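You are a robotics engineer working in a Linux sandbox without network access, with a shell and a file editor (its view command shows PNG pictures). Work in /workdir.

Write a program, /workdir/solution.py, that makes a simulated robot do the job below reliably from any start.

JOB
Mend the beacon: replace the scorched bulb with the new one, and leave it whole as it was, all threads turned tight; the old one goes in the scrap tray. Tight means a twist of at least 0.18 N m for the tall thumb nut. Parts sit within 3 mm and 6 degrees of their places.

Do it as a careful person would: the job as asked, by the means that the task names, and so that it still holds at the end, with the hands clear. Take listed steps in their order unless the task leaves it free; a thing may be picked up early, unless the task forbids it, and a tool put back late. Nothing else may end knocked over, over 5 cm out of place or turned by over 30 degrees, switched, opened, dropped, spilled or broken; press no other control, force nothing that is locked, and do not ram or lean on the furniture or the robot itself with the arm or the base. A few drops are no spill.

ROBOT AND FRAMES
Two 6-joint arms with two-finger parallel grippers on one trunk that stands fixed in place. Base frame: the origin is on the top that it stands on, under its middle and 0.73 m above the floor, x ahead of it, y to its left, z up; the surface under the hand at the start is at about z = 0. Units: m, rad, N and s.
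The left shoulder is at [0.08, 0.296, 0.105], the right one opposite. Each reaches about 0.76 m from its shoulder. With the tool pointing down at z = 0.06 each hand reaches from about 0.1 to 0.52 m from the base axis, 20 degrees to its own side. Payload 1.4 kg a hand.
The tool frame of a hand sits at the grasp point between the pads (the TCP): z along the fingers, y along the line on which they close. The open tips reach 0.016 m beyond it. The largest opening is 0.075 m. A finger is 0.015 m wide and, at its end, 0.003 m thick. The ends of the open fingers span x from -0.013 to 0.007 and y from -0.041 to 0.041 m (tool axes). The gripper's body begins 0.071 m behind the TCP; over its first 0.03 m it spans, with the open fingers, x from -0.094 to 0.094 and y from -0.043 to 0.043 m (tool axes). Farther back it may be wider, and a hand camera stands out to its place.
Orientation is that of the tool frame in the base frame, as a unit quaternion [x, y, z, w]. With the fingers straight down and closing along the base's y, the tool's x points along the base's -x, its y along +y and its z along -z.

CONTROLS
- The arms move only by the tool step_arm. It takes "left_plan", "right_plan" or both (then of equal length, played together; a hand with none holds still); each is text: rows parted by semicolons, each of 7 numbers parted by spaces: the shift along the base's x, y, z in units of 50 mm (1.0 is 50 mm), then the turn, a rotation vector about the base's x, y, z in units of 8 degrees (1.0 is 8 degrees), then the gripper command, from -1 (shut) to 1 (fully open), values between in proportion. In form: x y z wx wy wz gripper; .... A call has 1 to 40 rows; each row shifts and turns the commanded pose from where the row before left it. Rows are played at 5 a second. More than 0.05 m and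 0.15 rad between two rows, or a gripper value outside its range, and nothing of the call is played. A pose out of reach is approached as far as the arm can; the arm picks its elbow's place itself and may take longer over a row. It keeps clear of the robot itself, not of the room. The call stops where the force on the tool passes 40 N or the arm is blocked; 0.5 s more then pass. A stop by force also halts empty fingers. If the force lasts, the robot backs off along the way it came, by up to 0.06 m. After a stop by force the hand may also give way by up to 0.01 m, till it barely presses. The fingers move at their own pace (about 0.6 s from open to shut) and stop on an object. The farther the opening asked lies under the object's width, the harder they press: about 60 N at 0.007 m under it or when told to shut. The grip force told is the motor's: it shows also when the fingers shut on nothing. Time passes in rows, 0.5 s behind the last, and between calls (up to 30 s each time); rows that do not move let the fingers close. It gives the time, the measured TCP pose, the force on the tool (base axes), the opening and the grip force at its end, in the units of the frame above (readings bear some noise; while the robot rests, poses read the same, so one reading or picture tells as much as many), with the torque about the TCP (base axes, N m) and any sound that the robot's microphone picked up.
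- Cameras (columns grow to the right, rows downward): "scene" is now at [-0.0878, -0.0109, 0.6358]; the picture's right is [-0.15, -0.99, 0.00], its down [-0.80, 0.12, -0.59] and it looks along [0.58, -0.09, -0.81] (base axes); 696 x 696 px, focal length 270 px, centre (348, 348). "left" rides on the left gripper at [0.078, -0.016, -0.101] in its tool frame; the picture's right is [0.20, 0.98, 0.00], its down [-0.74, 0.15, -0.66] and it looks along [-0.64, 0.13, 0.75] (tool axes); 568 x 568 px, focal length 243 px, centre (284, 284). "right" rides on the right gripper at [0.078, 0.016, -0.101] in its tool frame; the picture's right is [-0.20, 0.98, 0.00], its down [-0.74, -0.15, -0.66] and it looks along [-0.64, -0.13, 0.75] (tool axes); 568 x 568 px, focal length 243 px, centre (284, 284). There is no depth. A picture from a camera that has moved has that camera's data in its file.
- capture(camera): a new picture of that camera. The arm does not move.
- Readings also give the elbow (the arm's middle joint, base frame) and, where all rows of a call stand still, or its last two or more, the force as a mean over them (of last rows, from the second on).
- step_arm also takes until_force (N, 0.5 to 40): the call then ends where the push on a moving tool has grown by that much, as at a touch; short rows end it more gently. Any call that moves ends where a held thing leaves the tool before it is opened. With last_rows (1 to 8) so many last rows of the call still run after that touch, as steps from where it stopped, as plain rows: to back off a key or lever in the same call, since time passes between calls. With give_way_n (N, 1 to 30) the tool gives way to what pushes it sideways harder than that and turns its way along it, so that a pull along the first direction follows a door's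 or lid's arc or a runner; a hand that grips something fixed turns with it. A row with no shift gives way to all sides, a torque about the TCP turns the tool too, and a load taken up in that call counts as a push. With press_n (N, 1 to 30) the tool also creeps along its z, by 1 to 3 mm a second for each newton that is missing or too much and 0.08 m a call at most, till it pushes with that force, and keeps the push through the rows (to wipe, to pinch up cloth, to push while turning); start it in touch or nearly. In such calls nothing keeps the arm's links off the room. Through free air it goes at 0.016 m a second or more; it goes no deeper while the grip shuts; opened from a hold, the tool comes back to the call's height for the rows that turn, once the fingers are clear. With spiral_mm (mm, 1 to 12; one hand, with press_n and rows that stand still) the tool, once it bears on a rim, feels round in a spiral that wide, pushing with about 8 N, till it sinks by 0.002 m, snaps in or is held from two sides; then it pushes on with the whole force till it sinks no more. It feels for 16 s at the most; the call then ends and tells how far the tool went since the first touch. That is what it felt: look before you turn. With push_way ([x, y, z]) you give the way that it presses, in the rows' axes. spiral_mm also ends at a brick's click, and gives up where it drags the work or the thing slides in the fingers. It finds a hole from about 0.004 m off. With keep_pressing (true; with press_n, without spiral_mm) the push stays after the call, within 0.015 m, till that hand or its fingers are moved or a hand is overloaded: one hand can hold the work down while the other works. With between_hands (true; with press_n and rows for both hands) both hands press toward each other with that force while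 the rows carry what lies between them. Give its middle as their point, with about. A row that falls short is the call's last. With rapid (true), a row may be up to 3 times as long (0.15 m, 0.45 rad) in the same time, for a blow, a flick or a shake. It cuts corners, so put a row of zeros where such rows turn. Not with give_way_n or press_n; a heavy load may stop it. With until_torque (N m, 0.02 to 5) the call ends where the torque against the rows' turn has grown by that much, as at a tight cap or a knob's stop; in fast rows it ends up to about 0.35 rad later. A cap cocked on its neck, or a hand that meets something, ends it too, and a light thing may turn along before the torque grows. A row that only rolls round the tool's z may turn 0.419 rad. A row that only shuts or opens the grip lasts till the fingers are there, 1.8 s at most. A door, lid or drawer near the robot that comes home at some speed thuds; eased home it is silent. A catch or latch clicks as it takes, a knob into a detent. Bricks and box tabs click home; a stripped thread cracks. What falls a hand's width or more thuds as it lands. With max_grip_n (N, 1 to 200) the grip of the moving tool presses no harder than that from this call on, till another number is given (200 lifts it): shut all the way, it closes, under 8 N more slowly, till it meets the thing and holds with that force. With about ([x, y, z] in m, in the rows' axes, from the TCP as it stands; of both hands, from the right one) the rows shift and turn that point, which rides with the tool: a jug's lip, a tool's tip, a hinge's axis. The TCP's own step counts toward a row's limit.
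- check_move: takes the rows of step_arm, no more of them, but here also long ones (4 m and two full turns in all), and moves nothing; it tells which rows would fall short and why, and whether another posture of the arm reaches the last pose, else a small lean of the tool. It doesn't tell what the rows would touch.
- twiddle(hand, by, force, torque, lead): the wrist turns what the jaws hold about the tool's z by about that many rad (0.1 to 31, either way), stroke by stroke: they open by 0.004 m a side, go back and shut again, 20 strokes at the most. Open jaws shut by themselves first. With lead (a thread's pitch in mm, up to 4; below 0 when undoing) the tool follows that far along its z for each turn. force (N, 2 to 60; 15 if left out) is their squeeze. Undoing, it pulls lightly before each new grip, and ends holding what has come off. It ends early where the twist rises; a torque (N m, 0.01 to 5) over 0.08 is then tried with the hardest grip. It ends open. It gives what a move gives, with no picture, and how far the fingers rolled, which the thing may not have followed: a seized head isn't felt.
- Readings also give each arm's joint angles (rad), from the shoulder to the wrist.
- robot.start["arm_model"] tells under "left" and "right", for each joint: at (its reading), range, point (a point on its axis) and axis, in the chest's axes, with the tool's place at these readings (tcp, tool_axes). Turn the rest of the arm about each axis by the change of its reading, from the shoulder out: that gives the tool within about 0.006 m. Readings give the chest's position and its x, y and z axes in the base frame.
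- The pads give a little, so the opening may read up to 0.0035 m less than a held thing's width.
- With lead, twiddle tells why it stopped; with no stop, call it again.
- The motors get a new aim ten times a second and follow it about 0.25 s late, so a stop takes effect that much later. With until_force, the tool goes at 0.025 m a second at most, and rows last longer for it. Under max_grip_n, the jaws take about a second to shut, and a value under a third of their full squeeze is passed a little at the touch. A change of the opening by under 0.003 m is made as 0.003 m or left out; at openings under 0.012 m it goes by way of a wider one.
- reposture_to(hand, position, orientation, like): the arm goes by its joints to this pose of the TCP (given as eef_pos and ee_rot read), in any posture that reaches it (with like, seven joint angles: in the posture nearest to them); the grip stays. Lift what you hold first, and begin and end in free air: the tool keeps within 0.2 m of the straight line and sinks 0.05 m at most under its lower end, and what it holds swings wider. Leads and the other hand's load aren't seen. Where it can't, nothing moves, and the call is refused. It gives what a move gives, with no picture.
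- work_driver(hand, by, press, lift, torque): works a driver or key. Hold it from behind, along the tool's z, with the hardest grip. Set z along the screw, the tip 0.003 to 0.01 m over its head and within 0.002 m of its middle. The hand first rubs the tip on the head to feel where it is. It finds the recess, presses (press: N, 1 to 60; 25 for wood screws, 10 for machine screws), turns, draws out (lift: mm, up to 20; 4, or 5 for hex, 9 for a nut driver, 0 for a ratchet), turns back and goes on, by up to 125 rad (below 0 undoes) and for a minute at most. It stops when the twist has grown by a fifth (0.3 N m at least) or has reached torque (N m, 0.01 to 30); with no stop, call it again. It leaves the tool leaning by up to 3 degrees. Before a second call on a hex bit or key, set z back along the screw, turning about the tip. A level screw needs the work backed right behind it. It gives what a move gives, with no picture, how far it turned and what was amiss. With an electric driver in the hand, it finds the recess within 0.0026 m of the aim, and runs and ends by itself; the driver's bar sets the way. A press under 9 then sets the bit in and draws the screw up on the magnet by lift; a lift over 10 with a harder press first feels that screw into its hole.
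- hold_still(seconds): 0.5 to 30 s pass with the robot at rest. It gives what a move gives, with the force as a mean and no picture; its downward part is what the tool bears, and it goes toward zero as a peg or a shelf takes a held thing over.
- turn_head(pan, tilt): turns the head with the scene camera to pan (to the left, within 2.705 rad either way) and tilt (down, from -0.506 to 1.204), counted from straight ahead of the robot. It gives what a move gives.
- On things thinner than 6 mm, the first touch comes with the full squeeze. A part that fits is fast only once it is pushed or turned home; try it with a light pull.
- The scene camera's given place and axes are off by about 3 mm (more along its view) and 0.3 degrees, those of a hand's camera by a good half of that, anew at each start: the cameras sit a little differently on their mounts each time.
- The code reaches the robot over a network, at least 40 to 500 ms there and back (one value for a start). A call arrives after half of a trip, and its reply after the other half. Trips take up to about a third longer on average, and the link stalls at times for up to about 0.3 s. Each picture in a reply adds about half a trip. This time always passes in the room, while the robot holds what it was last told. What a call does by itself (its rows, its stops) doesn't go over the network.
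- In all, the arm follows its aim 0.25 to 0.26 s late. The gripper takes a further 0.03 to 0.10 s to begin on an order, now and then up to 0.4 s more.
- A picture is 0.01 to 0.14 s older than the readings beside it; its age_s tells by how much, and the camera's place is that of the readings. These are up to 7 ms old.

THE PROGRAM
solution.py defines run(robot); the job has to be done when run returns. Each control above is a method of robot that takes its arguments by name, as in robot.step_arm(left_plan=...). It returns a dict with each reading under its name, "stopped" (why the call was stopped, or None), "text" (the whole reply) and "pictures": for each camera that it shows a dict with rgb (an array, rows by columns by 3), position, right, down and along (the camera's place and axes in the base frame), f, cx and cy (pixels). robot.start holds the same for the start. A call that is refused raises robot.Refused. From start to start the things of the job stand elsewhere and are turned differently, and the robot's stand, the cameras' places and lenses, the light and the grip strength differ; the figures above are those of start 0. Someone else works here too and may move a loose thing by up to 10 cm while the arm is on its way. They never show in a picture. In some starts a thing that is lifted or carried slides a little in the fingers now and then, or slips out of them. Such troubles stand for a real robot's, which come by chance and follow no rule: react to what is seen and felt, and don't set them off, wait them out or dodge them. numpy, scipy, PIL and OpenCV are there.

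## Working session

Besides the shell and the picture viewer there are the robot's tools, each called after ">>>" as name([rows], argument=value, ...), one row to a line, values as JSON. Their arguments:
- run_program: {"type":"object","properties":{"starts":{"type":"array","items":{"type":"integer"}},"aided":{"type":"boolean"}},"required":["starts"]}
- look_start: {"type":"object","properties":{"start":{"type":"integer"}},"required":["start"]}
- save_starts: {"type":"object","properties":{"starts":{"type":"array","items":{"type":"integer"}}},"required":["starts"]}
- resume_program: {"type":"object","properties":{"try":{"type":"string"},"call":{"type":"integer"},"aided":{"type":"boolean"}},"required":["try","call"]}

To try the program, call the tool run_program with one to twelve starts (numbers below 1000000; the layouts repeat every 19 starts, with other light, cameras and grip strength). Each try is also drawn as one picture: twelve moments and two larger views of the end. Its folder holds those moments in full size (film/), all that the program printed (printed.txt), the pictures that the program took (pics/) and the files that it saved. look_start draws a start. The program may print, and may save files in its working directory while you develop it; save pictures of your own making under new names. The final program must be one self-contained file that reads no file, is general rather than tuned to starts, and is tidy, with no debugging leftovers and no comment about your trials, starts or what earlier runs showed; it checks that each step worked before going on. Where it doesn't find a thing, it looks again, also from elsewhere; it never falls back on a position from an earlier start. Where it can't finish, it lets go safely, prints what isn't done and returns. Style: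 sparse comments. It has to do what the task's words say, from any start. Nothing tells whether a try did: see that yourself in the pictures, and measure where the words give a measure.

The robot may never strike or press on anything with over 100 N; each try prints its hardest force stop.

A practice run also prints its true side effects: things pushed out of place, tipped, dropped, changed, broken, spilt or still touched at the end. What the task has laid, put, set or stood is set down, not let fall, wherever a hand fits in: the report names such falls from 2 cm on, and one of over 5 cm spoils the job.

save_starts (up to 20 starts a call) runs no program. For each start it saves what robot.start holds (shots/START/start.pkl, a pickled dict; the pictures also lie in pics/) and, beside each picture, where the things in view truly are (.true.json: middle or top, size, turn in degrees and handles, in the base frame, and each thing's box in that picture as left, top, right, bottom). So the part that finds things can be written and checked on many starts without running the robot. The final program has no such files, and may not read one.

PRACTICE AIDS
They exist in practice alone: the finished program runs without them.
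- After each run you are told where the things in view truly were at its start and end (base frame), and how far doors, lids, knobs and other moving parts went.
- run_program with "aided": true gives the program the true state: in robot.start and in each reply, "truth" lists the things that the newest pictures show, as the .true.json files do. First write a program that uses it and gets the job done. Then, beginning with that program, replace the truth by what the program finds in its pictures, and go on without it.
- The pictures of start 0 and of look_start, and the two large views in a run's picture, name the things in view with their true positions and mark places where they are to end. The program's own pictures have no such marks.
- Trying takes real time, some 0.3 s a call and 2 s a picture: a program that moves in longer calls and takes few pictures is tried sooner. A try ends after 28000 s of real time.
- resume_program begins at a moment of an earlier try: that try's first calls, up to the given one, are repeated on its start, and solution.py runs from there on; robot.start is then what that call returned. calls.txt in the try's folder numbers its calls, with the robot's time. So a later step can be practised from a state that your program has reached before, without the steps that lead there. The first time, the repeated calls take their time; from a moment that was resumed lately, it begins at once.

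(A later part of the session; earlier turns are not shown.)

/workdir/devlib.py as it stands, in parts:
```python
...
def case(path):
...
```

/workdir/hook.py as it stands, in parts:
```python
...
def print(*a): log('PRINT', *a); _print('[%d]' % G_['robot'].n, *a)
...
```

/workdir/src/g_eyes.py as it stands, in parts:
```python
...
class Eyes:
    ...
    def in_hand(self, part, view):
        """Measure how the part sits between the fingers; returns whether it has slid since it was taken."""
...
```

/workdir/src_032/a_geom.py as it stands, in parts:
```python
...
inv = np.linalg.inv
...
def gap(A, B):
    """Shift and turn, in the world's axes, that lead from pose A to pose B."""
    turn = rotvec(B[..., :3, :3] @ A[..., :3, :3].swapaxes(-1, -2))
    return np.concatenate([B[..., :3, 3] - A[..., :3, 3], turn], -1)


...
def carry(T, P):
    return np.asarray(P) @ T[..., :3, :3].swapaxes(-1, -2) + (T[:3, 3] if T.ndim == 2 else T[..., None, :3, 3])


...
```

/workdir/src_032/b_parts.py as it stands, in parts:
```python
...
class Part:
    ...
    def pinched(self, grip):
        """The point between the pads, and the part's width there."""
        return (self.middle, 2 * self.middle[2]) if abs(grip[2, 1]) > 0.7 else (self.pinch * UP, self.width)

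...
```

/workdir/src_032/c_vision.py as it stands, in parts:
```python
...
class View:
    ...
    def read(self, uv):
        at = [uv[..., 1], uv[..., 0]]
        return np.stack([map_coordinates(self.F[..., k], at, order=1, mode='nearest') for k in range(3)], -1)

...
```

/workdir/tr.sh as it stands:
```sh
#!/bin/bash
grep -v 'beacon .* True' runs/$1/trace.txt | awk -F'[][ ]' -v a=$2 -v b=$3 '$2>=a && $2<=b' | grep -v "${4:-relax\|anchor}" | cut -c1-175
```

>>> run_program(starts=[1012,1013,1014,1015,1016,1017,1018,1019,1020,1021,1022,1023])

```text
start 1012: the program ran to its end; ended at 1276 s after 458 calls; force stops 0; side effects: none; picture: runs/034_start1012/film.png
truly, at the start (base frame, m): red lens middle [0.34, 0.01, 0.055], turned -90.0 degrees; wire guard middle [0.34, 0.01, 0.067], turned -90.0 degrees; new bulb middle [0.169, 0.005, 0.01], turned 11.0 degrees; tall thumb nut middle [0.34, 0.074, 0.049], turned -90.0 degrees; tall thumb nut middle [0.34, -0.054, 0.049], turned -90.0 degrees; scrap tray inside top [0.45, -0.19, 0.004], turned -90.0 degrees; standby battery middle [0.44, 0.405, 0.029], turned -90.0 degrees; scrap tray middle [0.45, -0.19, 0.013], turned -90.0 degrees; red clamp bar middle [0.325, 0.425, 0.005], turned -90.0 degrees; standby battery middle [0.44, 0.465, 0.029], turned -90.0 degrees; clear fuse cover middle [0.235, 0.43, 0.015], turned -90.0 degrees; brass thumb nut middle [0.235, 0.53, 0.009], turned 90.0 degrees; leaflet middle [0.626, 0.041, 0.133], turned -91.0 degrees; brass thumb nut middle [0.235, 0.59, 0.009], turned 90.0 degrees
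truly, at the end (base frame, m): red lens middle [0.341, 0.011, 0.055], turned -90.0 degrees; wire guard middle [0.339, 0.01, 0.067], turned -90.0 degrees; tall thumb nut middle [0.34, 0.074, 0.049], turned -170.0 degrees; tall thumb nut middle [0.34, -0.054, 0.049], turned 30.0 degrees; scorched bulb middle [0.452, -0.191, 0.024], turned -15.0 degrees; scrap tray inside top [0.45, -0.19, 0.004], turned -90.0 degrees; clear fuse cover middle [0.235, 0.43, 0.015], turned -90.0 degrees; red clamp bar middle [0.325, 0.425, 0.005], turned -90.0 degrees; standby battery middle [0.44, 0.405, 0.029], turned -90.0 degrees; brass thumb nut middle [0.235, 0.53, 0.009], turned 90.0 degrees; scrap tray middle [0.45, -0.19, 0.013], turned -90.0 degrees; standby battery middle [0.44, 0.465, 0.029], turned -90.0 degrees; brass thumb nut middle [0.235, 0.59, 0.009], turned 90.0 degrees
The beacon is mended.

start 1013: the program ran to its end; ended at 1324 s after 429 calls; force stops 0; side effects: none; picture: runs/034_start1013/film.png
truly, at the start (base frame, m): red lens middle [0.29, 0.01, 0.055], turned -90.0 degrees; wire guard middle [0.29, 0.01, 0.067], turned -90.0 degrees; new bulb middle [0.235, 0.061, 0.01], turned 101.0 degrees; tall thumb nut middle [0.29, 0.074, 0.049], turned -90.0 degrees; tall thumb nut middle [0.29, -0.054, 0.049], turned -90.0 degrees; scrap tray inside top [0.4, -0.19, 0.004], turned -90.0 degrees; scrap tray middle [0.4, -0.19, 0.013], turned -90.0 degrees; leaflet middle [0.529, 0.112, 0.133], turned -77.0 degrees; standby battery middle [0.39, 0.405, 0.029], turned -90.0 degrees; red clamp bar middle [0.275, 0.425, 0.005], turned -90.0 degrees; standby battery middle [0.39, 0.465, 0.029], turned -90.0 degrees; clear fuse cover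 middle [0.185, 0.43, 0.015], turned -90.0 degrees; brass thumb nut middle [0.185, 0.53, 0.009], turned 90.0 degrees; brass thumb nut middle [0.185, 0.59, 0.009], turned 90.0 degrees
truly, at the end (base frame, m): red lens middle [0.29, 0.01, 0.055], turned -90.0 degrees; wire guard middle [0.29, 0.011, 0.067], turned -91.0 degrees; tall thumb nut middle [0.29, 0.074, 0.049], turned -103.0 degrees; tall thumb nut middle [0.29, -0.054, 0.049], turned -62.0 degrees; scorched bulb middle [0.405, -0.19, 0.024], turned -22.0 degrees; scrap tray inside top [0.4, -0.19, 0.004], turned -90.0 degrees; clear fuse cover middle [0.185, 0.43, 0.015], turned -90.0 degrees; red clamp bar middle [0.275, 0.425, 0.005], turned -90.0 degrees; standby battery middle [0.39, 0.405, 0.029], turned -90.0 degrees; scrap tray middle [0.4, -0.19, 0.013], turned -90.0 degrees; standby battery middle [0.39, 0.465, 0.029], turned -90.0 degrees; brass thumb nut middle [0.185, 0.53, 0.009], turned 90.0 degrees; leaflet middle [0.529, 0.112, 0.133], turned -77.0 degrees; brass thumb nut middle [0.185, 0.59, 0.009], turned 90.0 degrees
bring the diffuser to the seat: the diffuser is no longer there
The beacon is mended.

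start 1014: the program ran to its end; ended at 1303 s after 466 calls; force stops 0; side effects: none; picture: runs/034_start1014/film.png
truly, at the start (base frame, m): red lens middle [0.24, -0.04, 0.055], turned -90.0 degrees; wire guard middle [0.24, -0.04, 0.067], turned -90.0 degrees; new bulb middle [0.111, -0.016, 0.01], turned -155.0 degrees; tall thumb nut middle [0.24, 0.024, 0.049], turned -90.0 degrees; tall thumb nut middle [0.24, -0.104, 0.049], turned -90.0 degrees; scrap tray inside top [0.35, -0.24, 0.004], turned -90.0 degrees; scrap tray middle [0.35, -0.24, 0.013], turned -90.0 degrees; standby battery middle [0.34, 0.355, 0.029], turned -90.0 degrees; standby battery middle [0.34, 0.415, 0.029], turned -90.0 degrees; red clamp bar middle [0.225, 0.375, 0.005], turned -90.0 degrees; brass thumb nut middle [0.135, 0.48, 0.009], turned 90.0 degrees; leaflet middle [0.459, 0.06, 0.133], turned -85.0 degrees; brass thumb nut middle [0.135, 0.54, 0.009], turned 90.0 degrees; leaflet middle [0.529, 0.65, 0.133], turned -90.0 degrees
truly, at the end (base frame, m): red lens middle [0.24, -0.04, 0.055], turned -89.0 degrees; wire guard middle [0.24, -0.039, 0.067], turned -90.0 degrees; tall thumb nut middle [0.24, 0.024, 0.049], turned 158.0 degrees; tall thumb nut middle [0.24, -0.104, 0.049], turned 76.0 degrees; scorched bulb middle [0.352, -0.24, 0.024], turned -29.0 degrees; scrap tray inside top [0.35, -0.24, 0.004], turned -90.0 degrees; standby battery middle [0.34, 0.355, 0.029], turned -90.0 degrees; red clamp bar middle [0.225, 0.375, 0.005], turned -90.0 degrees; scrap tray middle [0.35, -0.24, 0.013], turned -90.0 degrees; clear fuse cover middle [0.135, 0.38, 0.015], turned -90.0 degrees; standby battery middle [0.34, 0.415, 0.029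], turned -90.0 degrees; brass thumb nut middle [0.135, 0.48, 0.009], turned 90.0 degrees; brass thumb nut middle [0.135, 0.54, 0.009], turned 90.0 degrees; leaflet middle [0.459, 0.06, 0.133], turned -85.0 degrees
bring the new bulb to the table: no good way to put down the new bulb
The beacon is mended.

start 1015: the program ran to its end; ended at 1380 s after 438 calls; force stops 0; side effects: none; picture: runs/034_start1015/film.png
truly, at the start (base frame, m): red lens middle [0.24, 0.01, 0.055], turned -90.0 degrees; wire guard middle [0.24, 0.01, 0.067], turned -90.0 degrees; new bulb middle [0.331, 0.21, 0.01], turned -94.0 degrees; tall thumb nut middle [0.24, 0.074, 0.049], turned -90.0 degrees; tall thumb nut middle [0.24, -0.054, 0.049], turned -90.0 degrees; scrap tray inside top [0.35, -0.19, 0.004], turned -90.0 degrees; standby battery middle [0.34, 0.405, 0.029], turned -90.0 degrees; scrap tray middle [0.35, -0.19, 0.013], turned -90.0 degrees; standby battery middle [0.34, 0.465, 0.029], turned -90.0 degrees; red clamp bar middle [0.225, 0.425, 0.005], turned -90.0 degrees; clear fuse cover middle [0.135, 0.43, 0.015], turned -90.0 degrees; leaflet middle [0.529, 0.01, 0.133], turned -90.0 degrees; brass thumb nut middle [0.135, 0.53, 0.009], turned 90.0 degrees; brass thumb nut middle [0.135, 0.59, 0.009], turned 90.0 degrees; leaflet middle [0.529, 0.7, 0.133], turned -90.0 degrees
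truly, at the end (base frame, m): red lens middle [0.239, 0.01, 0.055], turned -89.0 degrees; wire guard middle [0.239, 0.011, 0.067], turned -90.0 degrees; tall thumb nut middle [0.24, 0.074, 0.049], turned 173.0 degrees; tall thumb nut middle [0.24, -0.054, 0.049], turned -62.0 degrees; scorched bulb middle [0.352, -0.189, 0.024], turned -19.0 degrees; scrap tray inside top [0.35, -0.19, 0.004], turned -90.0 degrees; standby battery middle [0.34, 0.405, 0.029], turned -90.0 degrees; red clamp bar middle [0.225, 0.425, 0.005], turned -90.0 degrees; clear fuse cover middle [0.135, 0.43, 0.015], turned -90.0 degrees; scrap tray middle [0.35, -0.19, 0.013], turned -90.0 degrees; standby battery middle [0.34, 0.465, 0.029], turned -90.0 degrees; brass thumb nut middle [0.135, 0.53, 0.009], turned 90.0 degrees; brass thumb nut middle [0.135, 0.59, 0.009], turned 90.0 degrees; leaflet middle [0.529, 0.01, 0.133], turned -90.0 degrees
bring the new bulb to the table: the new bulb has moved
The beacon is mended.

start 1016: the program ran to its end; ended at 1119 s after 395 calls; force stops 0; side effects: none; picture: runs/034_start1016/film.png
truly, at the start (base frame, m): red lens middle [0.24, 0.01, 0.055], turned -90.0 degrees; wire guard middle [0.24, 0.01, 0.067], turned -90.0 degrees; new bulb middle [0.134, 0.185, 0.01], turned -110.0 degrees; tall thumb nut middle [0.24, 0.074, 0.049], turned -90.0 degrees; tall thumb nut middle [0.24, -0.054, 0.049], turned -90.0 degrees; scrap tray inside top [0.35, -0.19, 0.004], turned -90.0 degrees; standby battery middle [0.34, 0.405, 0.029], turned -90.0 degrees; scrap tray middle [0.35, -0.19, 0.013], turned -90.0 degrees; leaflet middle [0.411, 0.138, 0.133], turned -95.0 degrees; red clamp bar middle [0.225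, 0.425, 0.005], turned -90.0 degrees; standby battery middle [0.34, 0.465, 0.029], turned -90.0 degrees; clear fuse cover middle [0.135, 0.43, 0.015], turned -90.0 degrees; brass thumb nut middle [0.135, 0.53, 0.009], turned 90.0 degrees; brass thumb nut middle [0.135, 0.59, 0.009], turned 90.0 degrees
truly, at the end (base frame, m): red lens middle [0.239, 0.01, 0.055], turned -91.0 degrees; wire guard middle [0.24, 0.011, 0.067], turned -91.0 degrees; tall thumb nut middle [0.24, 0.074, 0.049], turned 138.0 degrees; tall thumb nut middle [0.24, -0.054, 0.049], turned -56.0 degrees; scorched bulb middle [0.355, -0.192, 0.024], turned -31.0 degrees; scrap tray inside top [0.35, -0.19, 0.004], turned -90.0 degrees; standby battery middle [0.34, 0.405, 0.029], turned -90.0 degrees; red clamp bar middle [0.225, 0.425, 0.005], turned -90.0 degrees; clear fuse cover middle [0.135, 0.43, 0.015], turned -90.0 degrees; leaflet middle [0.411, 0.138, 0.133], turned -95.0 degrees; scrap tray middle [0.35, -0.19, 0.013], turned -90.0 degrees; standby battery middle [0.34, 0.465, 0.029], turned -90.0 degrees; brass thumb nut middle [0.135, 0.53, 0.009], turned 90.0 degrees; brass thumb nut middle [0.135, 0.59, 0.009], turned 90.0 degrees
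The beacon is mended.

start 1017: the program ran to its end; ended at 3723 s after 784 calls; force stops 0; side effects: none; picture: runs/034_start1017/film.png
truly, at the start (base frame, m): red lens middle [0.24, 0.01, 0.055], turned -90.0 degrees; wire guard middle [0.24, 0.01, 0.067], turned -90.0 degrees; new bulb middle [0.137, -0.07, 0.01], turned 115.0 degrees; tall thumb nut middle [0.24, 0.074, 0.049], turned -90.0 degrees; tall thumb nut middle [0.24, -0.054, 0.049], turned -90.0 degrees; scrap tray inside top [0.35, -0.19, 0.004], turned -90.0 degrees; standby battery middle [0.34, 0.405, 0.029], turned -90.0 degrees; scrap tray middle [0.35, -0.19, 0.013], turned -90.0 degrees; standby battery middle [0.34, 0.465, 0.029], turned -90.0 degrees; red clamp bar middle [0.225, 0.425, 0.005], turned -90.0 degrees; leaflet middle [0.516, -0.042, 0.133], turned -88.0 degrees; clear fuse cover middle [0.135, 0.43, 0.015], turned -90.0 degrees; brass thumb nut middle [0.135, 0.53, 0.009], turned 90.0 degrees; brass thumb nut middle [0.135, 0.59, 0.009], turned 90.0 degrees; leaflet middle [0.529, 0.7, 0.133], turned -90.0 degrees
truly, at the end (base frame, m): red lens middle [0.239, 0.009, 0.055], turned -86.0 degrees; wire guard middle [0.377, 0.141, 0.028], turned -95.0 degrees; tall thumb nut middle [0.119, 0.059, 0.014], turned -121.0 degrees; tall thumb nut middle [0.318, 0.194, 0.013], turned -9.0 degrees; scorched bulb middle [0.358, -0.188, 0.024], turned -40.0 degrees; scrap tray inside top [0.35, -0.19, 0.004], turned -90.0 degrees; standby battery middle [0.34, 0.405, 0.029], turned -90.0 degrees; red clamp bar middle [0.225, 0.425, 0.005], turned -90.0 degrees; clear fuse cover middle [0.135, 0.43, 0.015], turned -90.0 degrees; scrap tray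 middle [0.35, -0.19, 0.013], turned -90.0 degrees; standby battery middle [0.34, 0.465, 0.029], turned -90.0 degrees; brass thumb nut middle [0.135, 0.53, 0.009], turned 90.0 degrees; brass thumb nut middle [0.135, 0.59, 0.009], turned 90.0 degrees; leaflet middle [0.516, -0.042, 0.133], turned -89.0 degrees
bring the new bulb to the table: the right arm would come too near the robot
bring the guard to the seat: the left hand was stopped: stopped in row 10 (left hand): the held thing left the tool; the commanded pose is now the measured one
bring the guard to the seat: the right hand fell short
bring the guard to the seat: the fingers met something at the guard
bring the guard to the seat: the guard is no longer there
bring the guard to the seat: the fingers met something at the guard
bring the guard to the seat: the guard has moved
bring the guard to the seat: the guard is no longer there
bring the guard to the seat: the right hand fell short
bring the guard to the seat: the guard is no longer there
bring the guard to the seat: the guard is no longer there
bring the guard to the seat: the guard is no longer there
bring the guard to the seat: the guard is no longer there
bring the guard to the seat: the guard is no longer there
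bring the guard to the seat: the guard is no longer there
bring the guard to the seat: the guard is no longer there
bring the guard to the seat: the guard is no longer there
Stopped: could not bring the guard to the seat. Not done: fit the guard, fit and tighten a thumb nut, fit and tighten a thumb nut, withdraw the hands.

start 1018: the program ran to its end; ended at 1260 s after 426 calls; force stops 0; side effects: none; picture: runs/034_start1018/film.png
truly, at the start (base frame, m): red lens middle [0.34, 0.01, 0.055], turned -90.0 degrees; wire guard middle [0.34, 0.01, 0.067], turned -90.0 degrees; new bulb middle [0.092, 0.041, 0.01], turned 46.0 degrees; tall thumb nut middle [0.34, 0.074, 0.049], turned -90.0 degrees; tall thumb nut middle [0.34, -0.054, 0.049], turned -90.0 degrees; scrap tray inside top [0.45, -0.19, 0.004], turned -90.0 degrees; standby battery middle [0.44, 0.405, 0.029], turned -90.0 degrees; scrap tray middle [0.45, -0.19, 0.013], turned -90.0 degrees; red clamp bar middle [0.325, 0.425, 0.005], turned -90.0 degrees; standby battery middle [0.44, 0.465, 0.029], turned -90.0 degrees; clear fuse cover middle [0.235, 0.43, 0.015], turned -90.0 degrees; brass thumb nut middle [0.235, 0.53, 0.009], turned 90.0 degrees; leaflet middle [0.614, 0.03, 0.133], turned -88.0 degrees; brass thumb nut middle [0.235, 0.59, 0.009], turned 90.0 degrees
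truly, at the end (base frame, m): red lens middle [0.34, 0.01, 0.055], turned -90.0 degrees; wire guard middle [0.341, 0.011, 0.067], turned -90.0 degrees; tall thumb nut middle [0.34, 0.074, 0.049], turned 92.0 degrees; tall thumb nut middle [0.34, -0.054, 0.049], turned -15.0 degrees; scorched bulb middle [0.453, -0.193, 0.024], turned -55.0 degrees; scrap tray inside top [0.45, -0.19, 0.004], turned -90.0 degrees; clear fuse cover middle [0.235, 0.43, 0.015], turned -90.0 degrees; red clamp bar middle [0.325, 0.425, 0.005], turned -90.0 degrees; standby battery middle [0.44, 0.405, 0.029], turned -90.0 degrees; brass thumb nut middle [0.235, 0.53, 0.009], turned 90.0 degrees; standby battery middle [0.44, 0.465, 0.029], turned -90.0 degrees; scrap tray middle [0.45, -0.19, 0.013], turned -90.0 degrees; brass thumb nut middle [0.235, 0.59, 0.009], turned 90.0 degrees
The beacon is mended.

start 1019: the program ran to its end; ended at 1221 s after 426 calls; force stops 0; side effects: none; picture: runs/034_start1019/film.png
truly, at the start (base frame, m): red lens middle [0.24, 0.01, 0.055], turned -90.0 degrees; wire guard middle [0.24, 0.01, 0.067], turned -90.0 degrees; new bulb middle [0.115, -0.052, 0.01], turned 66.0 degrees; tall thumb nut middle [0.24, 0.074, 0.049], turned -90.0 degrees; tall thumb nut middle [0.24, -0.054, 0.049], turned -90.0 degrees; scrap tray inside top [0.35, -0.19, 0.004], turned -90.0 degrees; standby battery middle [0.34, 0.405, 0.029], turned -90.0 degrees; scrap tray middle [0.35, -0.19, 0.013], turned -90.0 degrees; standby battery middle [0.34, 0.465, 0.029], turned -90.0 degrees; red clamp bar middle [0.225, 0.425, 0.005], turned -90.0 degrees; clear fuse cover middle [0.135, 0.43, 0.015], turned -90.0 degrees; leaflet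 middle [0.519, -0.009, 0.133], turned -92.0 degrees; brass thumb nut middle [0.135, 0.53, 0.009], turned 90.0 degrees; brass thumb nut middle [0.135, 0.59, 0.009], turned 90.0 degrees; leaflet middle [0.529, 0.7, 0.133], turned -90.0 degrees
truly, at the end (base frame, m): red lens middle [0.24, 0.01, 0.055], turned -90.0 degrees; wire guard middle [0.239, 0.011, 0.067], turned -90.0 degrees; tall thumb nut middle [0.24, 0.074, 0.049], turned 144.0 degrees; tall thumb nut middle [0.24, -0.054, 0.049], turned -70.0 degrees; scorched bulb middle [0.357, -0.182, 0.024], turned -29.0 degrees; scrap tray inside top [0.35, -0.19, 0.004], turned -90.0 degrees; standby battery middle [0.34, 0.405, 0.029], turned -90.0 degrees; red clamp bar middle [0.225, 0.425, 0.005], turned -90.0 degrees; clear fuse cover middle [0.135, 0.43, 0.015], turned -90.0 degrees; scrap tray middle [0.35, -0.19, 0.013], turned -90.0 degrees; standby battery middle [0.34, 0.465, 0.029], turned -90.0 degrees; brass thumb nut middle [0.135, 0.53, 0.009], turned 90.0 degrees; brass thumb nut middle [0.135, 0.59, 0.009], turned 90.0 degrees; leaflet middle [0.519, -0.009, 0.133], turned -92.0 degrees
The beacon is mended.

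start 1020: the program ran to its end; ended at 1175 s after 413 calls; force stops 0; side effects: none; picture: runs/034_start1020/film.png
truly, at the start (base frame, m): red lens middle [0.24, 0.01, 0.055], turned -90.0 degrees; wire guard middle [0.24, 0.01, 0.067], turned -90.0 degrees; new bulb middle [0.294, 0.186, 0.01], turned 130.0 degrees; tall thumb nut middle [0.24, 0.074, 0.049], turned -90.0 degrees; tall thumb nut middle [0.24, -0.054, 0.049], turned -90.0 degrees; scrap tray inside top [0.35, -0.19, 0.004], turned -90.0 degrees; standby battery middle [0.34, 0.405, 0.029], turned -90.0 degrees; scrap tray middle [0.35, -0.19, 0.013], turned -90.0 degrees; standby battery middle [0.34, 0.465, 0.029], turned -90.0 degrees; red clamp bar middle [0.225, 0.425, 0.005], turned -90.0 degrees; leaflet middle [0.521, 0.015, 0.133], turned -91.0 degrees; clear fuse cover middle [0.135, 0.43, 0.015], turned -90.0 degrees; brass thumb nut middle [0.135, 0.53, 0.009], turned 90.0 degrees; brass thumb nut middle [0.135, 0.59, 0.009], turned 90.0 degrees; leaflet middle [0.529, 0.7, 0.133], turned -90.0 degrees
truly, at the end (base frame, m): red lens middle [0.239, 0.01, 0.055], turned -90.0 degrees; wire guard middle [0.239, 0.01, 0.067], turned -90.0 degrees; tall thumb nut middle [0.24, 0.074, 0.049], turned -166.0 degrees; tall thumb nut middle [0.24, -0.054, 0.049], turned -64.0 degrees; scorched bulb middle [0.353, -0.19, 0.024], turned -19.0 degrees; scrap tray inside top [0.35, -0.19, 0.004], turned -90.0 degrees; standby battery middle [0.34, 0.405, 0.029], turned -90.0 degrees; red clamp bar middle [0.225, 0.425, 0.005], turned -90.0 degrees; clear fuse cover middle [0.135, 0.43, 0.015], turned -90.0 degrees; scrap tray middle [0.35, -0.19, 0.013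], turned -90.0 degrees; standby battery middle [0.34, 0.465, 0.029], turned -90.0 degrees; brass thumb nut middle [0.135, 0.53, 0.009], turned 90.0 degrees; brass thumb nut middle [0.135, 0.59, 0.009], turned 90.0 degrees; leaflet middle [0.521, 0.015, 0.133], turned -91.0 degrees
The beacon is mended.

start 1021: the program ran to its end; ended at 1235 s after 415 calls; force stops 0; side effects: none; picture: runs/034_start1021/film.png
truly, at the start (base frame, m): red lens middle [0.24, 0.01, 0.055], turned -90.0 degrees; wire guard middle [0.24, 0.01, 0.067], turned -90.0 degrees; new bulb middle [0.281, 0.209, 0.01], turned -10.0 degrees; tall thumb nut middle [0.24, 0.074, 0.049], turned -90.0 degrees; tall thumb nut middle [0.24, -0.054, 0.049], turned -90.0 degrees; scrap tray inside top [0.35, -0.19, 0.004], turned -90.0 degrees; standby battery middle [0.34, 0.405, 0.029], turned -90.0 degrees; scrap tray middle [0.35, -0.19, 0.013], turned -90.0 degrees; standby battery middle [0.34, 0.465, 0.029], turned -90.0 degrees; red clamp bar middle [0.225, 0.425, 0.005], turned -90.0 degrees; leaflet middle [0.514, -0.023, 0.133], turned -91.0 degrees; clear fuse cover middle [0.135, 0.43, 0.015], turned -90.0 degrees; brass thumb nut middle [0.135, 0.53, 0.009], turned 90.0 degrees; brass thumb nut middle [0.135, 0.59, 0.009], turned 90.0 degrees; leaflet middle [0.529, 0.7, 0.133], turned -90.0 degrees
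truly, at the end (base frame, m): red lens middle [0.24, 0.009, 0.055], turned -90.0 degrees; wire guard middle [0.24, 0.01, 0.067], turned -91.0 degrees; tall thumb nut middle [0.24, 0.074, 0.049], turned 113.0 degrees; tall thumb nut middle [0.24, -0.054, 0.049], turned -64.0 degrees; scorched bulb middle [0.356, -0.189, 0.024], turned -55.0 degrees; scrap tray inside top [0.35, -0.19, 0.004], turned -90.0 degrees; standby battery middle [0.34, 0.405, 0.029], turned -90.0 degrees; red clamp bar middle [0.225, 0.425, 0.005], turned -90.0 degrees; clear fuse cover middle [0.135, 0.43, 0.015], turned -90.0 degrees; scrap tray middle [0.35, -0.19, 0.013], turned -90.0 degrees; standby battery middle [0.34, 0.465, 0.029], turned -90.0 degrees; brass thumb nut middle [0.135, 0.53, 0.009], turned 90.0 degrees; brass thumb nut middle [0.135, 0.59, 0.009], turned 90.0 degrees; leaflet middle [0.514, -0.023, 0.133], turned -91.0 degrees
The beacon is mended.

start 1022: the program ran to its end; ended at 1254 s after 422 calls; force stops 0; side effects: none; picture: runs/034_start1022/film.png
truly, at the start (base frame, m): red lens middle [0.29, -0.09, 0.055], turned -90.0 degrees; wire guard middle [0.29, -0.09, 0.067], turned -90.0 degrees; new bulb middle [0.091, 0.104, 0.01], turned -23.0 degrees; tall thumb nut middle [0.29, -0.026, 0.049], turned -90.0 degrees; tall thumb nut middle [0.29, -0.154, 0.049], turned -90.0 degrees; scrap tray inside top [0.4, -0.29, 0.004], turned -90.0 degrees; standby battery middle [0.39, 0.305, 0.029], turned -90.0 degrees; standby battery middle [0.39, 0.365, 0.029], turned -90.0 degrees; scrap tray middle [0.4, -0.29, 0.013], turned -90.0 degrees; red clamp bar middle [0.275, 0.325, 0.005], turned -90.0 degrees; clear fuse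 cover middle [0.185, 0.33, 0.015], turned -90.0 degrees; leaflet middle [0.572, -0.076, 0.133], turned -90.0 degrees; leaflet middle [0.579, 0.6, 0.133], turned -90.0 degrees
truly, at the end (base frame, m): red lens middle [0.29, -0.089, 0.055], turned -90.0 degrees; wire guard middle [0.289, -0.091, 0.067], turned -90.0 degrees; tall thumb nut middle [0.29, -0.026, 0.049], turned -146.0 degrees; tall thumb nut middle [0.29, -0.154, 0.049], turned -25.0 degrees; scorched bulb middle [0.403, -0.297, 0.024], turned -30.0 degrees; scrap tray inside top [0.4, -0.29, 0.004], turned -90.0 degrees; clear fuse cover middle [0.185, 0.33, 0.015], turned -90.0 degrees; red clamp bar middle [0.275, 0.325, 0.005], turned -90.0 degrees; standby battery middle [0.39, 0.305, 0.029], turned -90.0 degrees; brass thumb nut middle [0.185, 0.43, 0.009], turned 90.0 degrees; standby battery middle [0.39, 0.365, 0.029], turned -90.0 degrees; scrap tray middle [0.4, -0.29, 0.013], turned -90.0 degrees; leaflet middle [0.572, -0.076, 0.133], turned -90.0 degrees
bring the new bulb to the table: the grip on the new bulb reads 0.0000 m
The beacon is mended.

start 1023: the program ran to its end; ended at 1217 s after 427 calls; force stops 0; side effects: none; picture: runs/034_start1023/film.png
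truly, at the start (base frame, m): red lens middle [0.24, 0.01, 0.055], turned -90.0 degrees; wire guard middle [0.24, 0.01, 0.067], turned -90.0 degrees; new bulb middle [0.37, -0.015, 0.01], turned 175.0 degrees; tall thumb nut middle [0.24, 0.074, 0.049], turned -90.0 degrees; tall thumb nut middle [0.24, -0.054, 0.049], turned -90.0 degrees; scrap tray inside top [0.35, -0.19, 0.004], turned -90.0 degrees; standby battery middle [0.34, 0.405, 0.029], turned -90.0 degrees; scrap tray middle [0.35, -0.19, 0.013], turned -90.0 degrees; standby battery middle [0.34, 0.465, 0.029], turned -90.0 degrees; red clamp bar middle [0.225, 0.425, 0.005], turned -90.0 degrees; leaflet middle [0.522, 0.046, 0.133], turned -89.0 degrees; clear fuse cover middle [0.135, 0.43, 0.015], turned -90.0 degrees; brass thumb nut middle [0.135, 0.53, 0.009], turned 90.0 degrees; brass thumb nut middle [0.135, 0.59, 0.009], turned 90.0 degrees; leaflet middle [0.529, 0.7, 0.133], turned -90.0 degrees
truly, at the end (base frame, m): red lens middle [0.24, 0.011, 0.055], turned -90.0 degrees; wire guard middle [0.239, 0.011, 0.067], turned -90.0 degrees; tall thumb nut middle [0.24, 0.074, 0.049], turned 146.0 degrees; tall thumb nut middle [0.24, -0.054, 0.049], turned -57.0 degrees; scorched bulb middle [0.353, -0.191, 0.024], turned -20.0 degrees; scrap tray inside top [0.35, -0.19, 0.004], turned -90.0 degrees; standby battery middle [0.34, 0.405, 0.029], turned -90.0 degrees; red clamp bar middle [0.225, 0.425, 0.005], turned -90.0 degrees; clear fuse cover middle [0.135, 0.43, 0.015], turned -90.0 degrees; scrap tray middle [0.35, -0.19, 0.013], turned -90.0 degrees; standby battery middle [0.34, 0.465, 0.029], turned -90.0 degrees; brass thumb nut middle [0.135, 0.53, 0.009], turned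 90.0 degrees; brass thumb nut middle [0.135, 0.59, 0.009], turned 90.0 degrees; leaflet middle [0.522, 0.046, 0.133], turned -89.0 degrees
The beacon is mended.
```

```bash
cd /workdir; grep -H "left the tool\|slipped out" runs/*/printed.txt | grep -v 032_ | cut -c1-200; ls runs | wc -l; grep -n "left the tool" runs/034_start1017/calls.txt | cut -c1-200; head -3 runs/034_start1017/calls.txt | cut -c1-200; ls runs/034_start1017/pics | tail -5
```

```text
runs/024_start28/printed.txt:[155] bring the guard to the table: the left hand was stopped: stopped in row 9 (left hand): the held thing left the tool; the commanded pose is now the measured one
runs/031_start1001/printed.txt:bring the guard to the seat: the left hand was stopped: stopped in row 15 (left hand): the held thing left the tool; the commanded pose is now the measured one
runs/034_start1017/printed.txt:bring the guard to the seat: the left hand was stopped: stopped in row 10 (left hand): the held thing left the tool; the commanded pose is now the measured one
120
1 1.0 s reposture_to
2 3.5 s step_arm
3 4.3 s reposture_to
839_left.png
841_left.json
841_left.png
844_left.json
844_left.png
```

View /workdir/runs/034_start1017/film.png

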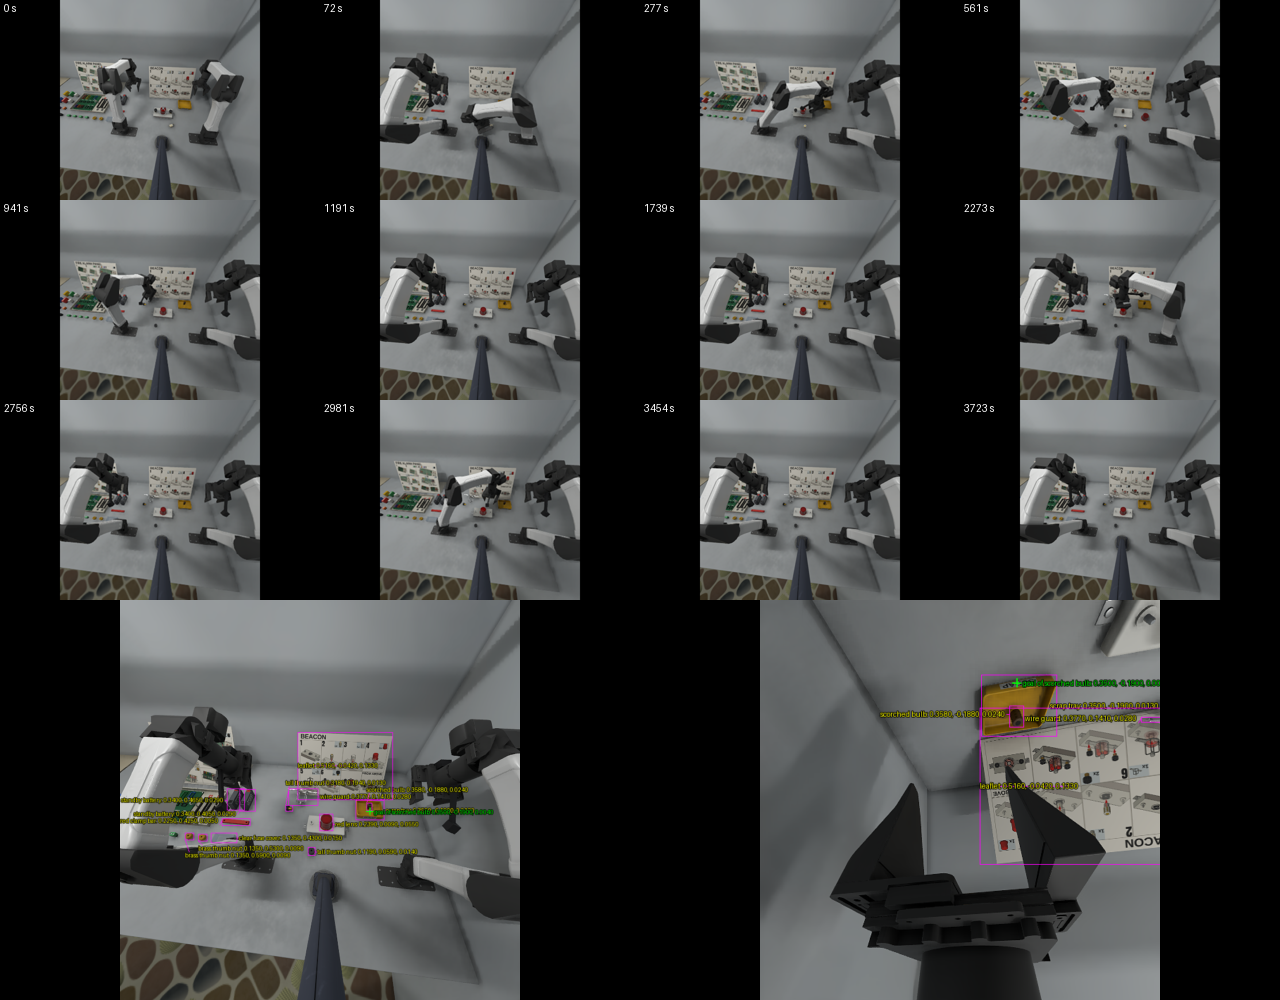

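```bash
cd /workdir; grep -H "in_hand.*WIDE" runs/02[3-9]_*/trace.txt runs/032_*/trace.txt | sed 's/runs\///; s/\/trace.txt//' | cut -c1-170 | head -50; ./tr.sh 024_start28 140 160 | cut -c1-170
```

```text
023_start20:[59 142]    in_hand new bulb (17 0.27 3) (34 0.52 18) WIDE off [-0.  -0.6  0.6 -0.4  0.1 -0. ] True err [20.2  1.5  1.2] tilt 25/8
023_start20:[352 920]    in_hand thumb nut (9 0.15 -2) (53 0.91 36) WIDE off [-0.2  0.5  1.9 -0.  -0.   0. ] True err [19.1  8.4  0.1] tilt 0/0
023_start22:[432 1270]    in_hand guard (82 0.36 14) (176 0.77 118) WIDE off [-0.  -0.5  1.2  0.5 -0.6  0.3] True err [1.8 6.3 0.8] tilt 3/3
023_start28:[213 653]    in_hand diffuser (75 0.49 18) (89 0.59 37) WIDE off [-1.  -0.   0.5 -0.2  1.1 -0. ] True err [ 4.7 -5.6 -1.6] tilt 3/0
023_start35:[286 845]    in_hand guard (153 0.59 84) (186 0.70 106) WIDE off [-0.4  0.2  0.5  0.1  0.8  0.1] True err [-0.2  7.6  1.4] tilt 1/1
023_start35:[386 1164]    in_hand thumb nut (37 0.59 25) (64 0.90 43) WIDE off [-0.3  2.9 -0.5  3.6  0.1 -0. ] True err [0.4 7.9 3.4] tilt 6/10
023_start35:[388 1169]    in_hand thumb nut (25 0.36 8) (64 0.89 46) WIDE off [-0.1  1.7 -0.2  2.5  0.1 -0. ] True err [-2.6  7.1  2.2] tilt 4/7
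023_start36:[305 865]    in_hand guard (42 0.20 -4) (206 0.84 127) WIDE off [ 0.5  0.5 -0.4 -0.6 -0.2  0.1] True err [-2.5  2.8  0.3] tilt 11/12
023_start37:[255 712]    in_hand new bulb (28 0.40 12) (46 0.65 29) WIDE off [-0.  -0.8 -1.1 -2.1  0.1 -0. ] True err [16.4 -3.9  0.5] tilt 2/2
023_start37:[293 797]    in_hand diffuser (56 0.33 9) (90 0.54 39) WIDE off [ 1.   0.6  2.9 -0.1  0.5 -0. ] True err [16.  -2.9 -2.3] tilt 0/1
023_start37:[344 915]    in_hand guard (66 0.29 7) (141 0.63 90) WIDE off [-0.3 -1.5  2.8 -0.4 -0.3  0.6] True err [16.4 -3.7 -0.2] tilt 4/4
024_start25:[31 68]    in_hand new bulb (27 0.33 9) (42 0.47 18) WIDE off [-1.1  1.7  0.   2.8  2.6  0. ] True err [ 2.2 -0.4  3.3] tilt 90/87
024_start25:[33 71]    in_hand new bulb (43 0.48 19) (63 0.71 36) WIDE off [-2.   1.3 -0.1  4.   3.7 -0. ] True err [ 2.4 -0.1  3.1] tilt 90/87
024_start25:[297 808]    in_hand guard (121 0.36 37) (212 0.64 107) WIDE off [-0.1  0.6 -0.8 -1.   1.   0.8] True err [ 2.9 -2.6 -0.3] tilt 2/3
024_start28:[38 90]    in_hand new bulb (36 0.57 24) (55 0.73 34) WIDE off [-0.8  0.1 -0.1 -0.   2.3  0. ] True err [ 0.  -1.6  1.6] tilt 34/11
024_start38:[262 798]    in_hand guard (122 0.40 41) (195 0.64 111) WIDE off [-0.3 -0.1  1.8 -0.2  0.6  0.8] True err [ 0.4  2.2 -0.2] tilt 1/1
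024_start38:[271 829]    in_hand guard (84 0.37 32) (171 0.69 109) WIDE off [ 0.4 -0.2  0.6 -0.1 -1.9 -0.4] True err [0.6 3.6 2. ] tilt 2/3
024_start42:[267 768]    in_hand diffuser (49 0.34 9) (87 0.59 50) WIDE off [-0.9  0.   1.3 -0.2  0.4  0. ] True err [ 2.2 -1.9 -1. ] tilt 0/0
024_start49:[266 827]    in_hand guard (117 0.37 37) (206 0.63 106) WIDE off [ 0.5  0.3 -0.9 -0.1  0.7 -0.4] True err [-0.7  1.3  1.7] tilt 1/0
024_start50:[188 570]    in_hand scorched bulb (45 0.68 28) (56 0.84 40) WIDE off [ 1.3  1.4  1.1  2.2 -2.   0. ] True err [-0.  -3.6  1.3] tilt 4/1
024_start50:[287 792]    in_hand guard (85 0.34 31) (172 0.68 103) WIDE off [ 0.4 -0.2  1.7 -0.4 -1.7 -0.3] True err [ 0.6 -2.3  0.8] tilt 2/0
024_start52:[274 759]    in_hand guard (139 0.60 80) (158 0.68 103) WIDE off [-0.6 -0.4  1.8 -0.3  0.1 -0.3] True err [ 3.5  0.3 -0.3] tilt 0/0
024_start53:[304 903]    in_hand guard (53 0.23 0) (186 0.65 101) WIDE off [ 0.4 -0.1 -0.4 -0.5 -0.3  0.4] True err [-2.5  1.3  1.4] tilt 8/8
025_start43:[63 165]    in_hand new bulb (79 0.63 48) (111 0.85 64) WIDE off [ 0.1 -0.7  0.2 -2.   0.3 -5.9] True err [-3.  -0.7 -0. ] tilt 89/91
025_start43:[143 485]    in_hand thumb nut (11 0.16 -4) (58 0.89 40) WIDE off [-0.1 -0.1  1.   0.6  2.5 -0. ] True err [-2.1  1.5 -0.4] tilt 2/1
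025_start43:[376 1038]    in_hand guard (134 0.41 47) (225 0.68 125) WIDE off [ 0.5  0.7 -2.2  0.3  0.5 -0.1] True err [-2.1 -0.1  1.9] tilt 1/1
025_start54:[114 395]    in_hand thumb nut (12 0.18 -3) (61 0.91 39) WIDE off [ 0.2 -0.1  1.2  0.9  2.   0. ] True err [1.1 1.2 1.4] tilt 1/1
025_start55:[187 593]    in_hand guard (98 0.28 10) (179 0.52 77) WIDE off [-0.7  0.3 -0.3 -1.5  0.7 -0.2] True err [0.2 0.7 2.4] tilt 0/3
025_start55:[207 642]    in_hand lens (93 0.60 48) (141 0.87 98) WIDE off [-0.4 -0.7  2.   1.3  0.1 -0. ] True err [-0.5 -1.1  0. ] tilt 7/7
025_start56:[450 1462]    in_hand guard (71 0.33 15) (185 0.72 110) WIDE off [ 0.3 -0.1  0.  -0.5  0.7  0.7] True err [0.9 0.9 1.6] tilt 4/5
025_start58:[191 633]    in_hand diffuser (33 0.22 -5) (61 0.42 12) WIDE off [ 0.1 -0.4 -0.1 -0.8  0.3 -0. ] True err [ 0.2 -1.2 -0.5] tilt 4/2
025_start58:[259 792]    in_hand scorched bulb (34 0.53 22) (49 0.75 33) WIDE off [-0.6 -0.1 -1.7 -1.9  1.3 -0. ] True err [-2.1 -0.1  0.8] tilt 95/98
025_start60:[77 212]    in_hand new bulb (29 0.22 0) (75 0.63 46) WIDE off [-0.1 -0.7  0.3 -1.5  0.3 -3.3] True err [-1.3  2.5 -0.5] tilt 11/5
025_start60:[173 568]    in_hand lens (35 0.23 -3) (130 0.88 93) WIDE off [-0.1 -1.6  1.2 -0.2  0.5 -0. ] True err [-0.1  1.8 -0.3] tilt 1/2
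025_start60:[330 894]    in_hand lens (12 0.08 -20) (94 0.55 51) WIDE off [-0.4 -0.  -1.  -0.7 -0.2 -0. ] True err [-5.4 -1.1  3.5] tilt 13/2
025_start60:[332 897]    in_hand lens (100 0.59 55) (128 0.88 92) WIDE off [ 0.4 -0.1  1.3  1.1  0.5  0. ] True err [-0.3  1.9  0.6] tilt 10/10
025_start60:[376 998]    in_hand guard (165 0.50 77) (240 0.75 145) WIDE off [ 0.6 -0.6 -0.3 -0.1 -0.1 -1.8] True err [-0.6  2.9  0.1] tilt 0/0
025_start62:[105 284]    in_hand new bulb (76 0.61 45) (98 0.78 60) WIDE off [ 1.5  1.9  0.   2.4 -2.3 -0.1] True err [-0.2 -0.   0.4] tilt 85/88
025_start62:[242 711]    in_hand diffuser (21 0.12 -17) (85 0.47 38) WIDE off [ 3.9 -0.6 -1.8 -0.3 -2.8  0. ] True err [-3.2  5.8  6.9] tilt 7/0
025_start63:[41 87]    in_hand new bulb (53 0.53 19) (65 0.70 29) WIDE off [-0.6 -0.2  0.1  1.   2.6  3.9] True err [-0.  -0.2  0.9] tilt 89/90
025_start64:[50 132]    in_hand new bulb (40 0.35 8) (65 0.50 29) WIDE off [ 0.1 -0.2  0.4 -0.2 -0.1 -0.5] True err [ 2.  -2.9 -0.2] tilt 89/87
025_start65:[86 274]    in_hand new bulb (30 0.22 -0) (101 0.71 60) WIDE off [-0.2 -2.1 -0.2 -0.6  0.1 -1.9] True err [ 3.6 -3.   1.4] tilt 3/9
025_start71:[636 3185]    in_hand scorched bulb (24 0.32 6) (55 0.76 38) WIDE off [-0.9 -1.1  2.2 -0.7  0.5 -0. ] True err [-2.4 -1.9  0.6] tilt 5/1
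025_start71:[686 3299]    in_hand diffuser (27 0.18 -10) (85 0.56 30) WIDE off [-0.7 -0.6 -0.3 -1.4  1.  -0. ] True err [-3.4 -0.7  1.4] tilt 4/2
025_start71:[848 3681]    in_hand guard (51 0.10 -64) (191 0.43 53) WIDE off [-0.1 -0.2 -0.1  0.1  0.2  0. ] True err [-0.6  0.4 -8.3] tilt 90/91
025_start71:[850 3691]    in_hand guard (171 0.40 50) (216 0.44 82) WIDE off [-0.2 -0.5  0.3 -0.4 -0.1  0.3] True err [-0.3  0.6 -1.5] tilt 90/90
025_start71:[881 3784]    in_hand guard (83 0.29 12) (207 0.67 116) WIDE off [-0.   1.8  0.9  1.8 -0.2 -0.3] True err [-2.3  0.8 -1.7] tilt 88/83
025_start71:[883 3796]    in_hand guard (148 0.47 73) (259 0.76 168) WIDE off [ 0.1  0.6  0.7 -1.9  0.1 -0.1] True err [-2.8 -0.6  1.7] tilt 5/5
026_start72:[309 880]    in_hand guard (104 0.40 36) (171 0.64 100) WIDE off [ 0.6 -1.2  1.1 -1.3  0.1 -1.1] True err [-1.7  1.  -0.2] tilt 1/4
026_start73:[300 897]    in_hand guard (128 0.42 50) (206 0.68 110) WIDE off [-0.8 -0.1  1.6 -0.3  0.1 -0.1] True err [ 1.1 -0.9 -0.5] tilt 0/0
[140 476]    in_hand thumb nut (59 0.89 39) (63 0.90 42)  off [ 0.2 -0.1  0.4  0.  -0.1  0. ] False err [-1.1 -1.7  0.4] tilt 1/0
[143 482]    creep (2.5,) [-1.1 -0.8 -0.2 -0.1  0.  -0. ] [3.1, -2.8, 0.6]
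[145 485]    jaws [0.0396] 0.0395 0.1
[147 487]    refind thumb nut (62 1.00 44) (62 1.00 44)  off [ 0.2 -0.4  0.3  0.  -0.1 -0. ] True err [-0.  -1.4  0.3] tilt 0/0
[147 487] == 4 take off the guard
[147 487] travel left (0.241,0.011,0.172 h-120 t14)
[149 498]    jaws [0.032] 0.0315 0.0
[152 501]    creep () [ 0.2  0.5  2.5 -0.1  0.1  0. ] [-0.4, 1.6, -1.3]
[153 506]    creep () [-0.2  0.   2.5 -0.   0.  -0.1] [1.4, -2.0, 0.9]
[154 507]    jaws [0.0, 50.0] 0.0161 49.5
[155 510]    ! stopped in row 9 (left hand): the held thing left the tool; the commanded pose is now the measured one
[155 510] PRINT bring the guard to the table: the left hand was stopped: stopped in row 9 (left hand): the held thing left the tool; the commanded pose is now the measure
[157 512]    jaws [0.01] 0.0101 0.0
[159 514]    sightings right [[0.222, -0.06, 0.026]]
[159 514] travel right (0.222,-0.073,0.110 h90 t9)
[159 514] travel left home
```

```bash
cd /workdir; awk '$2>=880 && $2<=1010' runs/034_start1017/calls.txt | cut -c1-100 | tr '\n' ';' ; ls runs/034_start1017/pics | grep png | tr '\n' ' '; cat runs/034_start1017/pics/002* 2>/dev/null | head -c 600
```

```text
307 885.5 s step_arm;308 885.8 s capture;309 893.3 s step_arm;310 893.5 s capture;311 898.7 s step_arm;312 904.7 s step_arm;313 905.6 s reposture_to;314 906.5 s step_arm;315 909.4 s step_arm;316 910.6 s step_arm;317 914.0 s step_arm;318 914.9 s reposture_to;319 922.0 s step_arm;320 924.9 s step_arm;321 926.2 s step_arm;322 926.3 s capture;323 932.5 s check_move;324 934.4 s step_arm;325 938.5 s step_arm;326 940.2 s step_arm;327 941.5 s step_arm;328 944.7 s step_arm;329 945.6 s reposture_to;330 948.8 s step_arm;331 950.0 s step_arm;332 950.2 s capture;333 957.9 s step_arm;334 959.1 s step_arm;335 962.4 s step_arm;336 963.3 s reposture_to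;337 966.2 s step_arm;338 966.4 s capture;339 973.7 s step_arm;340 975.0 s step_arm;341 975.2 s capture;342 1007.3 s step_arm;343 1007.5 s capture;000_left.png 000_right.png 000_scene.png 006_scene.png 007_scene.png 011_left.png 013_left.png 016_left.png 018_left.png 021_left.png 024_left.png 030_right.png 033_right.png 035_right.png 038_right.png 045_right.png 056_right.png 066_right.png 074_right.png 079_left.png 088_left.png 096_left.png 100_left.png 123_left.png 131_left.png 136_right.png 158_right.png 165_right.png 170_left.png 177_left.png 185_left.png 190_right.png 197_right.png 205_right.png 209_left.png 217_left.png 224_left.png 228_right.png 236_right.png 243_right.png 246_right.png 254_right.png 257_right.png 260_right.png 272_right.png 276_left.png 284_left.png 291_left.png 296_left.png 301_right.png 308_right.png 315_right.png 318_right.png 327_right.png 332_right.png 337_left.png 348_scene.png 351_left.png 353_left.png 356_left.png 369_left.png 380_left.png 386_scene.png 389_left.png 391_left.png 393_left.png 397_left.png 408_right.png 417_left.png 423_scene.png 426_left.png 428_left.png 430_left.png 444_left.png 450_scene.png 453_left.png 455_left.png 458_left.png 460_left.png 462_left.png 464_left.png 466_left.png 468_left.png 473_right.png 475_right.png 477_right.png 480_left.png 482_left.png 485_left.png 492_scene.png 495_left.png 497_left.png 499_left.png 502_left.png 504_left.png 506_left.png 508_left.png 510_left.png 512_left.png 515_left.png 518_right.png 520_right.png 522_right.png 525_left.png 527_left.png 529_left.png 532_left.png 534_scene.png 536_left.png 538_left.png 540_left.png 543_left.png 549_scene.png 552_left.png 554_left.png 556_left.png 558_left.png 560_left.png 562_left.png 565_left.png 567_left.png 569_left.png 571_left.png 573_left.png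 575_left.png 579_right.png 581_right.png 583_right.png 586_left.png 588_left.png 590_left.png 592_left.png 594_left.png 597_scene.png 599_left.png 601_left.png 603_left.png 605_left.png 607_left.png 610_right.png 612_right.png 615_right.png 617_right.png 619_right.png 621_right.png 623_right.png 625_right.png 627_right.png 629_right.png 631_right.png 633_right.png 636_right.png 638_scene.png 640_left.png 642_left.png 644_left.png 646_left.png 648_left.png 650_left.png 652_left.png 654_left.png 657_left.png 659_left.png 661_left.png 664_right.png 666_right.png 668_right.png 670_right.png 672_right.png 675_left.png 677_left.png 679_left.png 682_scene.png 684_left.png 686_left.png 688_left.png 691_left.png 697_scene.png 700_left.png 702_left.png 704_left.png 706_left.png 708_left.png 710_left.png 712_left.png 714_left.png 716_left.png 718_left.png 721_left.png 723_left.png 725_left.png 728_right.png 730_right.png 732_right.png 735_left.png 737_left.png 739_left.png 741_left.png 743_left.png 745_scene.png 747_left.png 749_left.png 751_left.png 754_left.png 760_scene.png 763_left.png 765_left.png 767_left.png 769_left.png 771_left.png 773_left.png 775_left.png 777_left.png 779_left.png 781_left.png 783_left.png 787_right.png 789_right.png 792_left.png 794_left.png 797_right.png 799_scene.png 801_left.png 803_left.png 805_left.png 808_left.png 814_scene.png 817_left.png 819_left.png 821_left.png 824_left.png 830_scene.png 833_left.png 835_left.png 837_left.png 839_left.png 841_left.png 844_left.png 
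```

```bash
cd /workdir; cat > t_slide.py <<'E'
from devlib import *
import re
for tr in sorted(glob.glob('runs/0[23]*/trace.txt')):
    run=tr[:-10]
    if run[5:8] in ('032','033'): continue
    L=open(tr).read().split('\n'); last=''
    for l in L:
        if 'jaws [0.0,' in l: last='fresh'
        if 'in_hand' in l:
            fresh,last=last,''
            if 'WIDE' not in l or not fresh: continue
            n=int(l[1:].split()[0]); f='%s/cases/%04d_in_hand.pkl'%(run,n)
            if not os.path.exists(f): continue
            try: job,(p,v)=case(f)
            except Exception as e: print(run,n,'ERR',e);continue
            t0=p.taken.copy(); s=job.eyes.in_hand(p,v)
            pt=p.pinched(t0)[0]
            a,b=inv(t0),inv(p.grip)
            print(run[5:],n,p.name,s,'shift(tool)',(carry(b,pt)-carry(a,pt))*1e3,'turn',gap(a,b)[3:]*57.3,'tipdepth %.1f'%(16-carry(b,pt)[2]*1e3),flush=True)
E
OMP_NUM_THREADS=1 timeout 550 python t_slide.py
```

```text
Traceback (most recent call last):
  File "/workdir/t_slide.py", line 16, in <module>
    t0=p.taken.copy(); s=job.eyes.in_hand(p,v)
       ^^^^^^^^^^^^
AttributeError: 'NoneType' object has no attribute 'copy'
```

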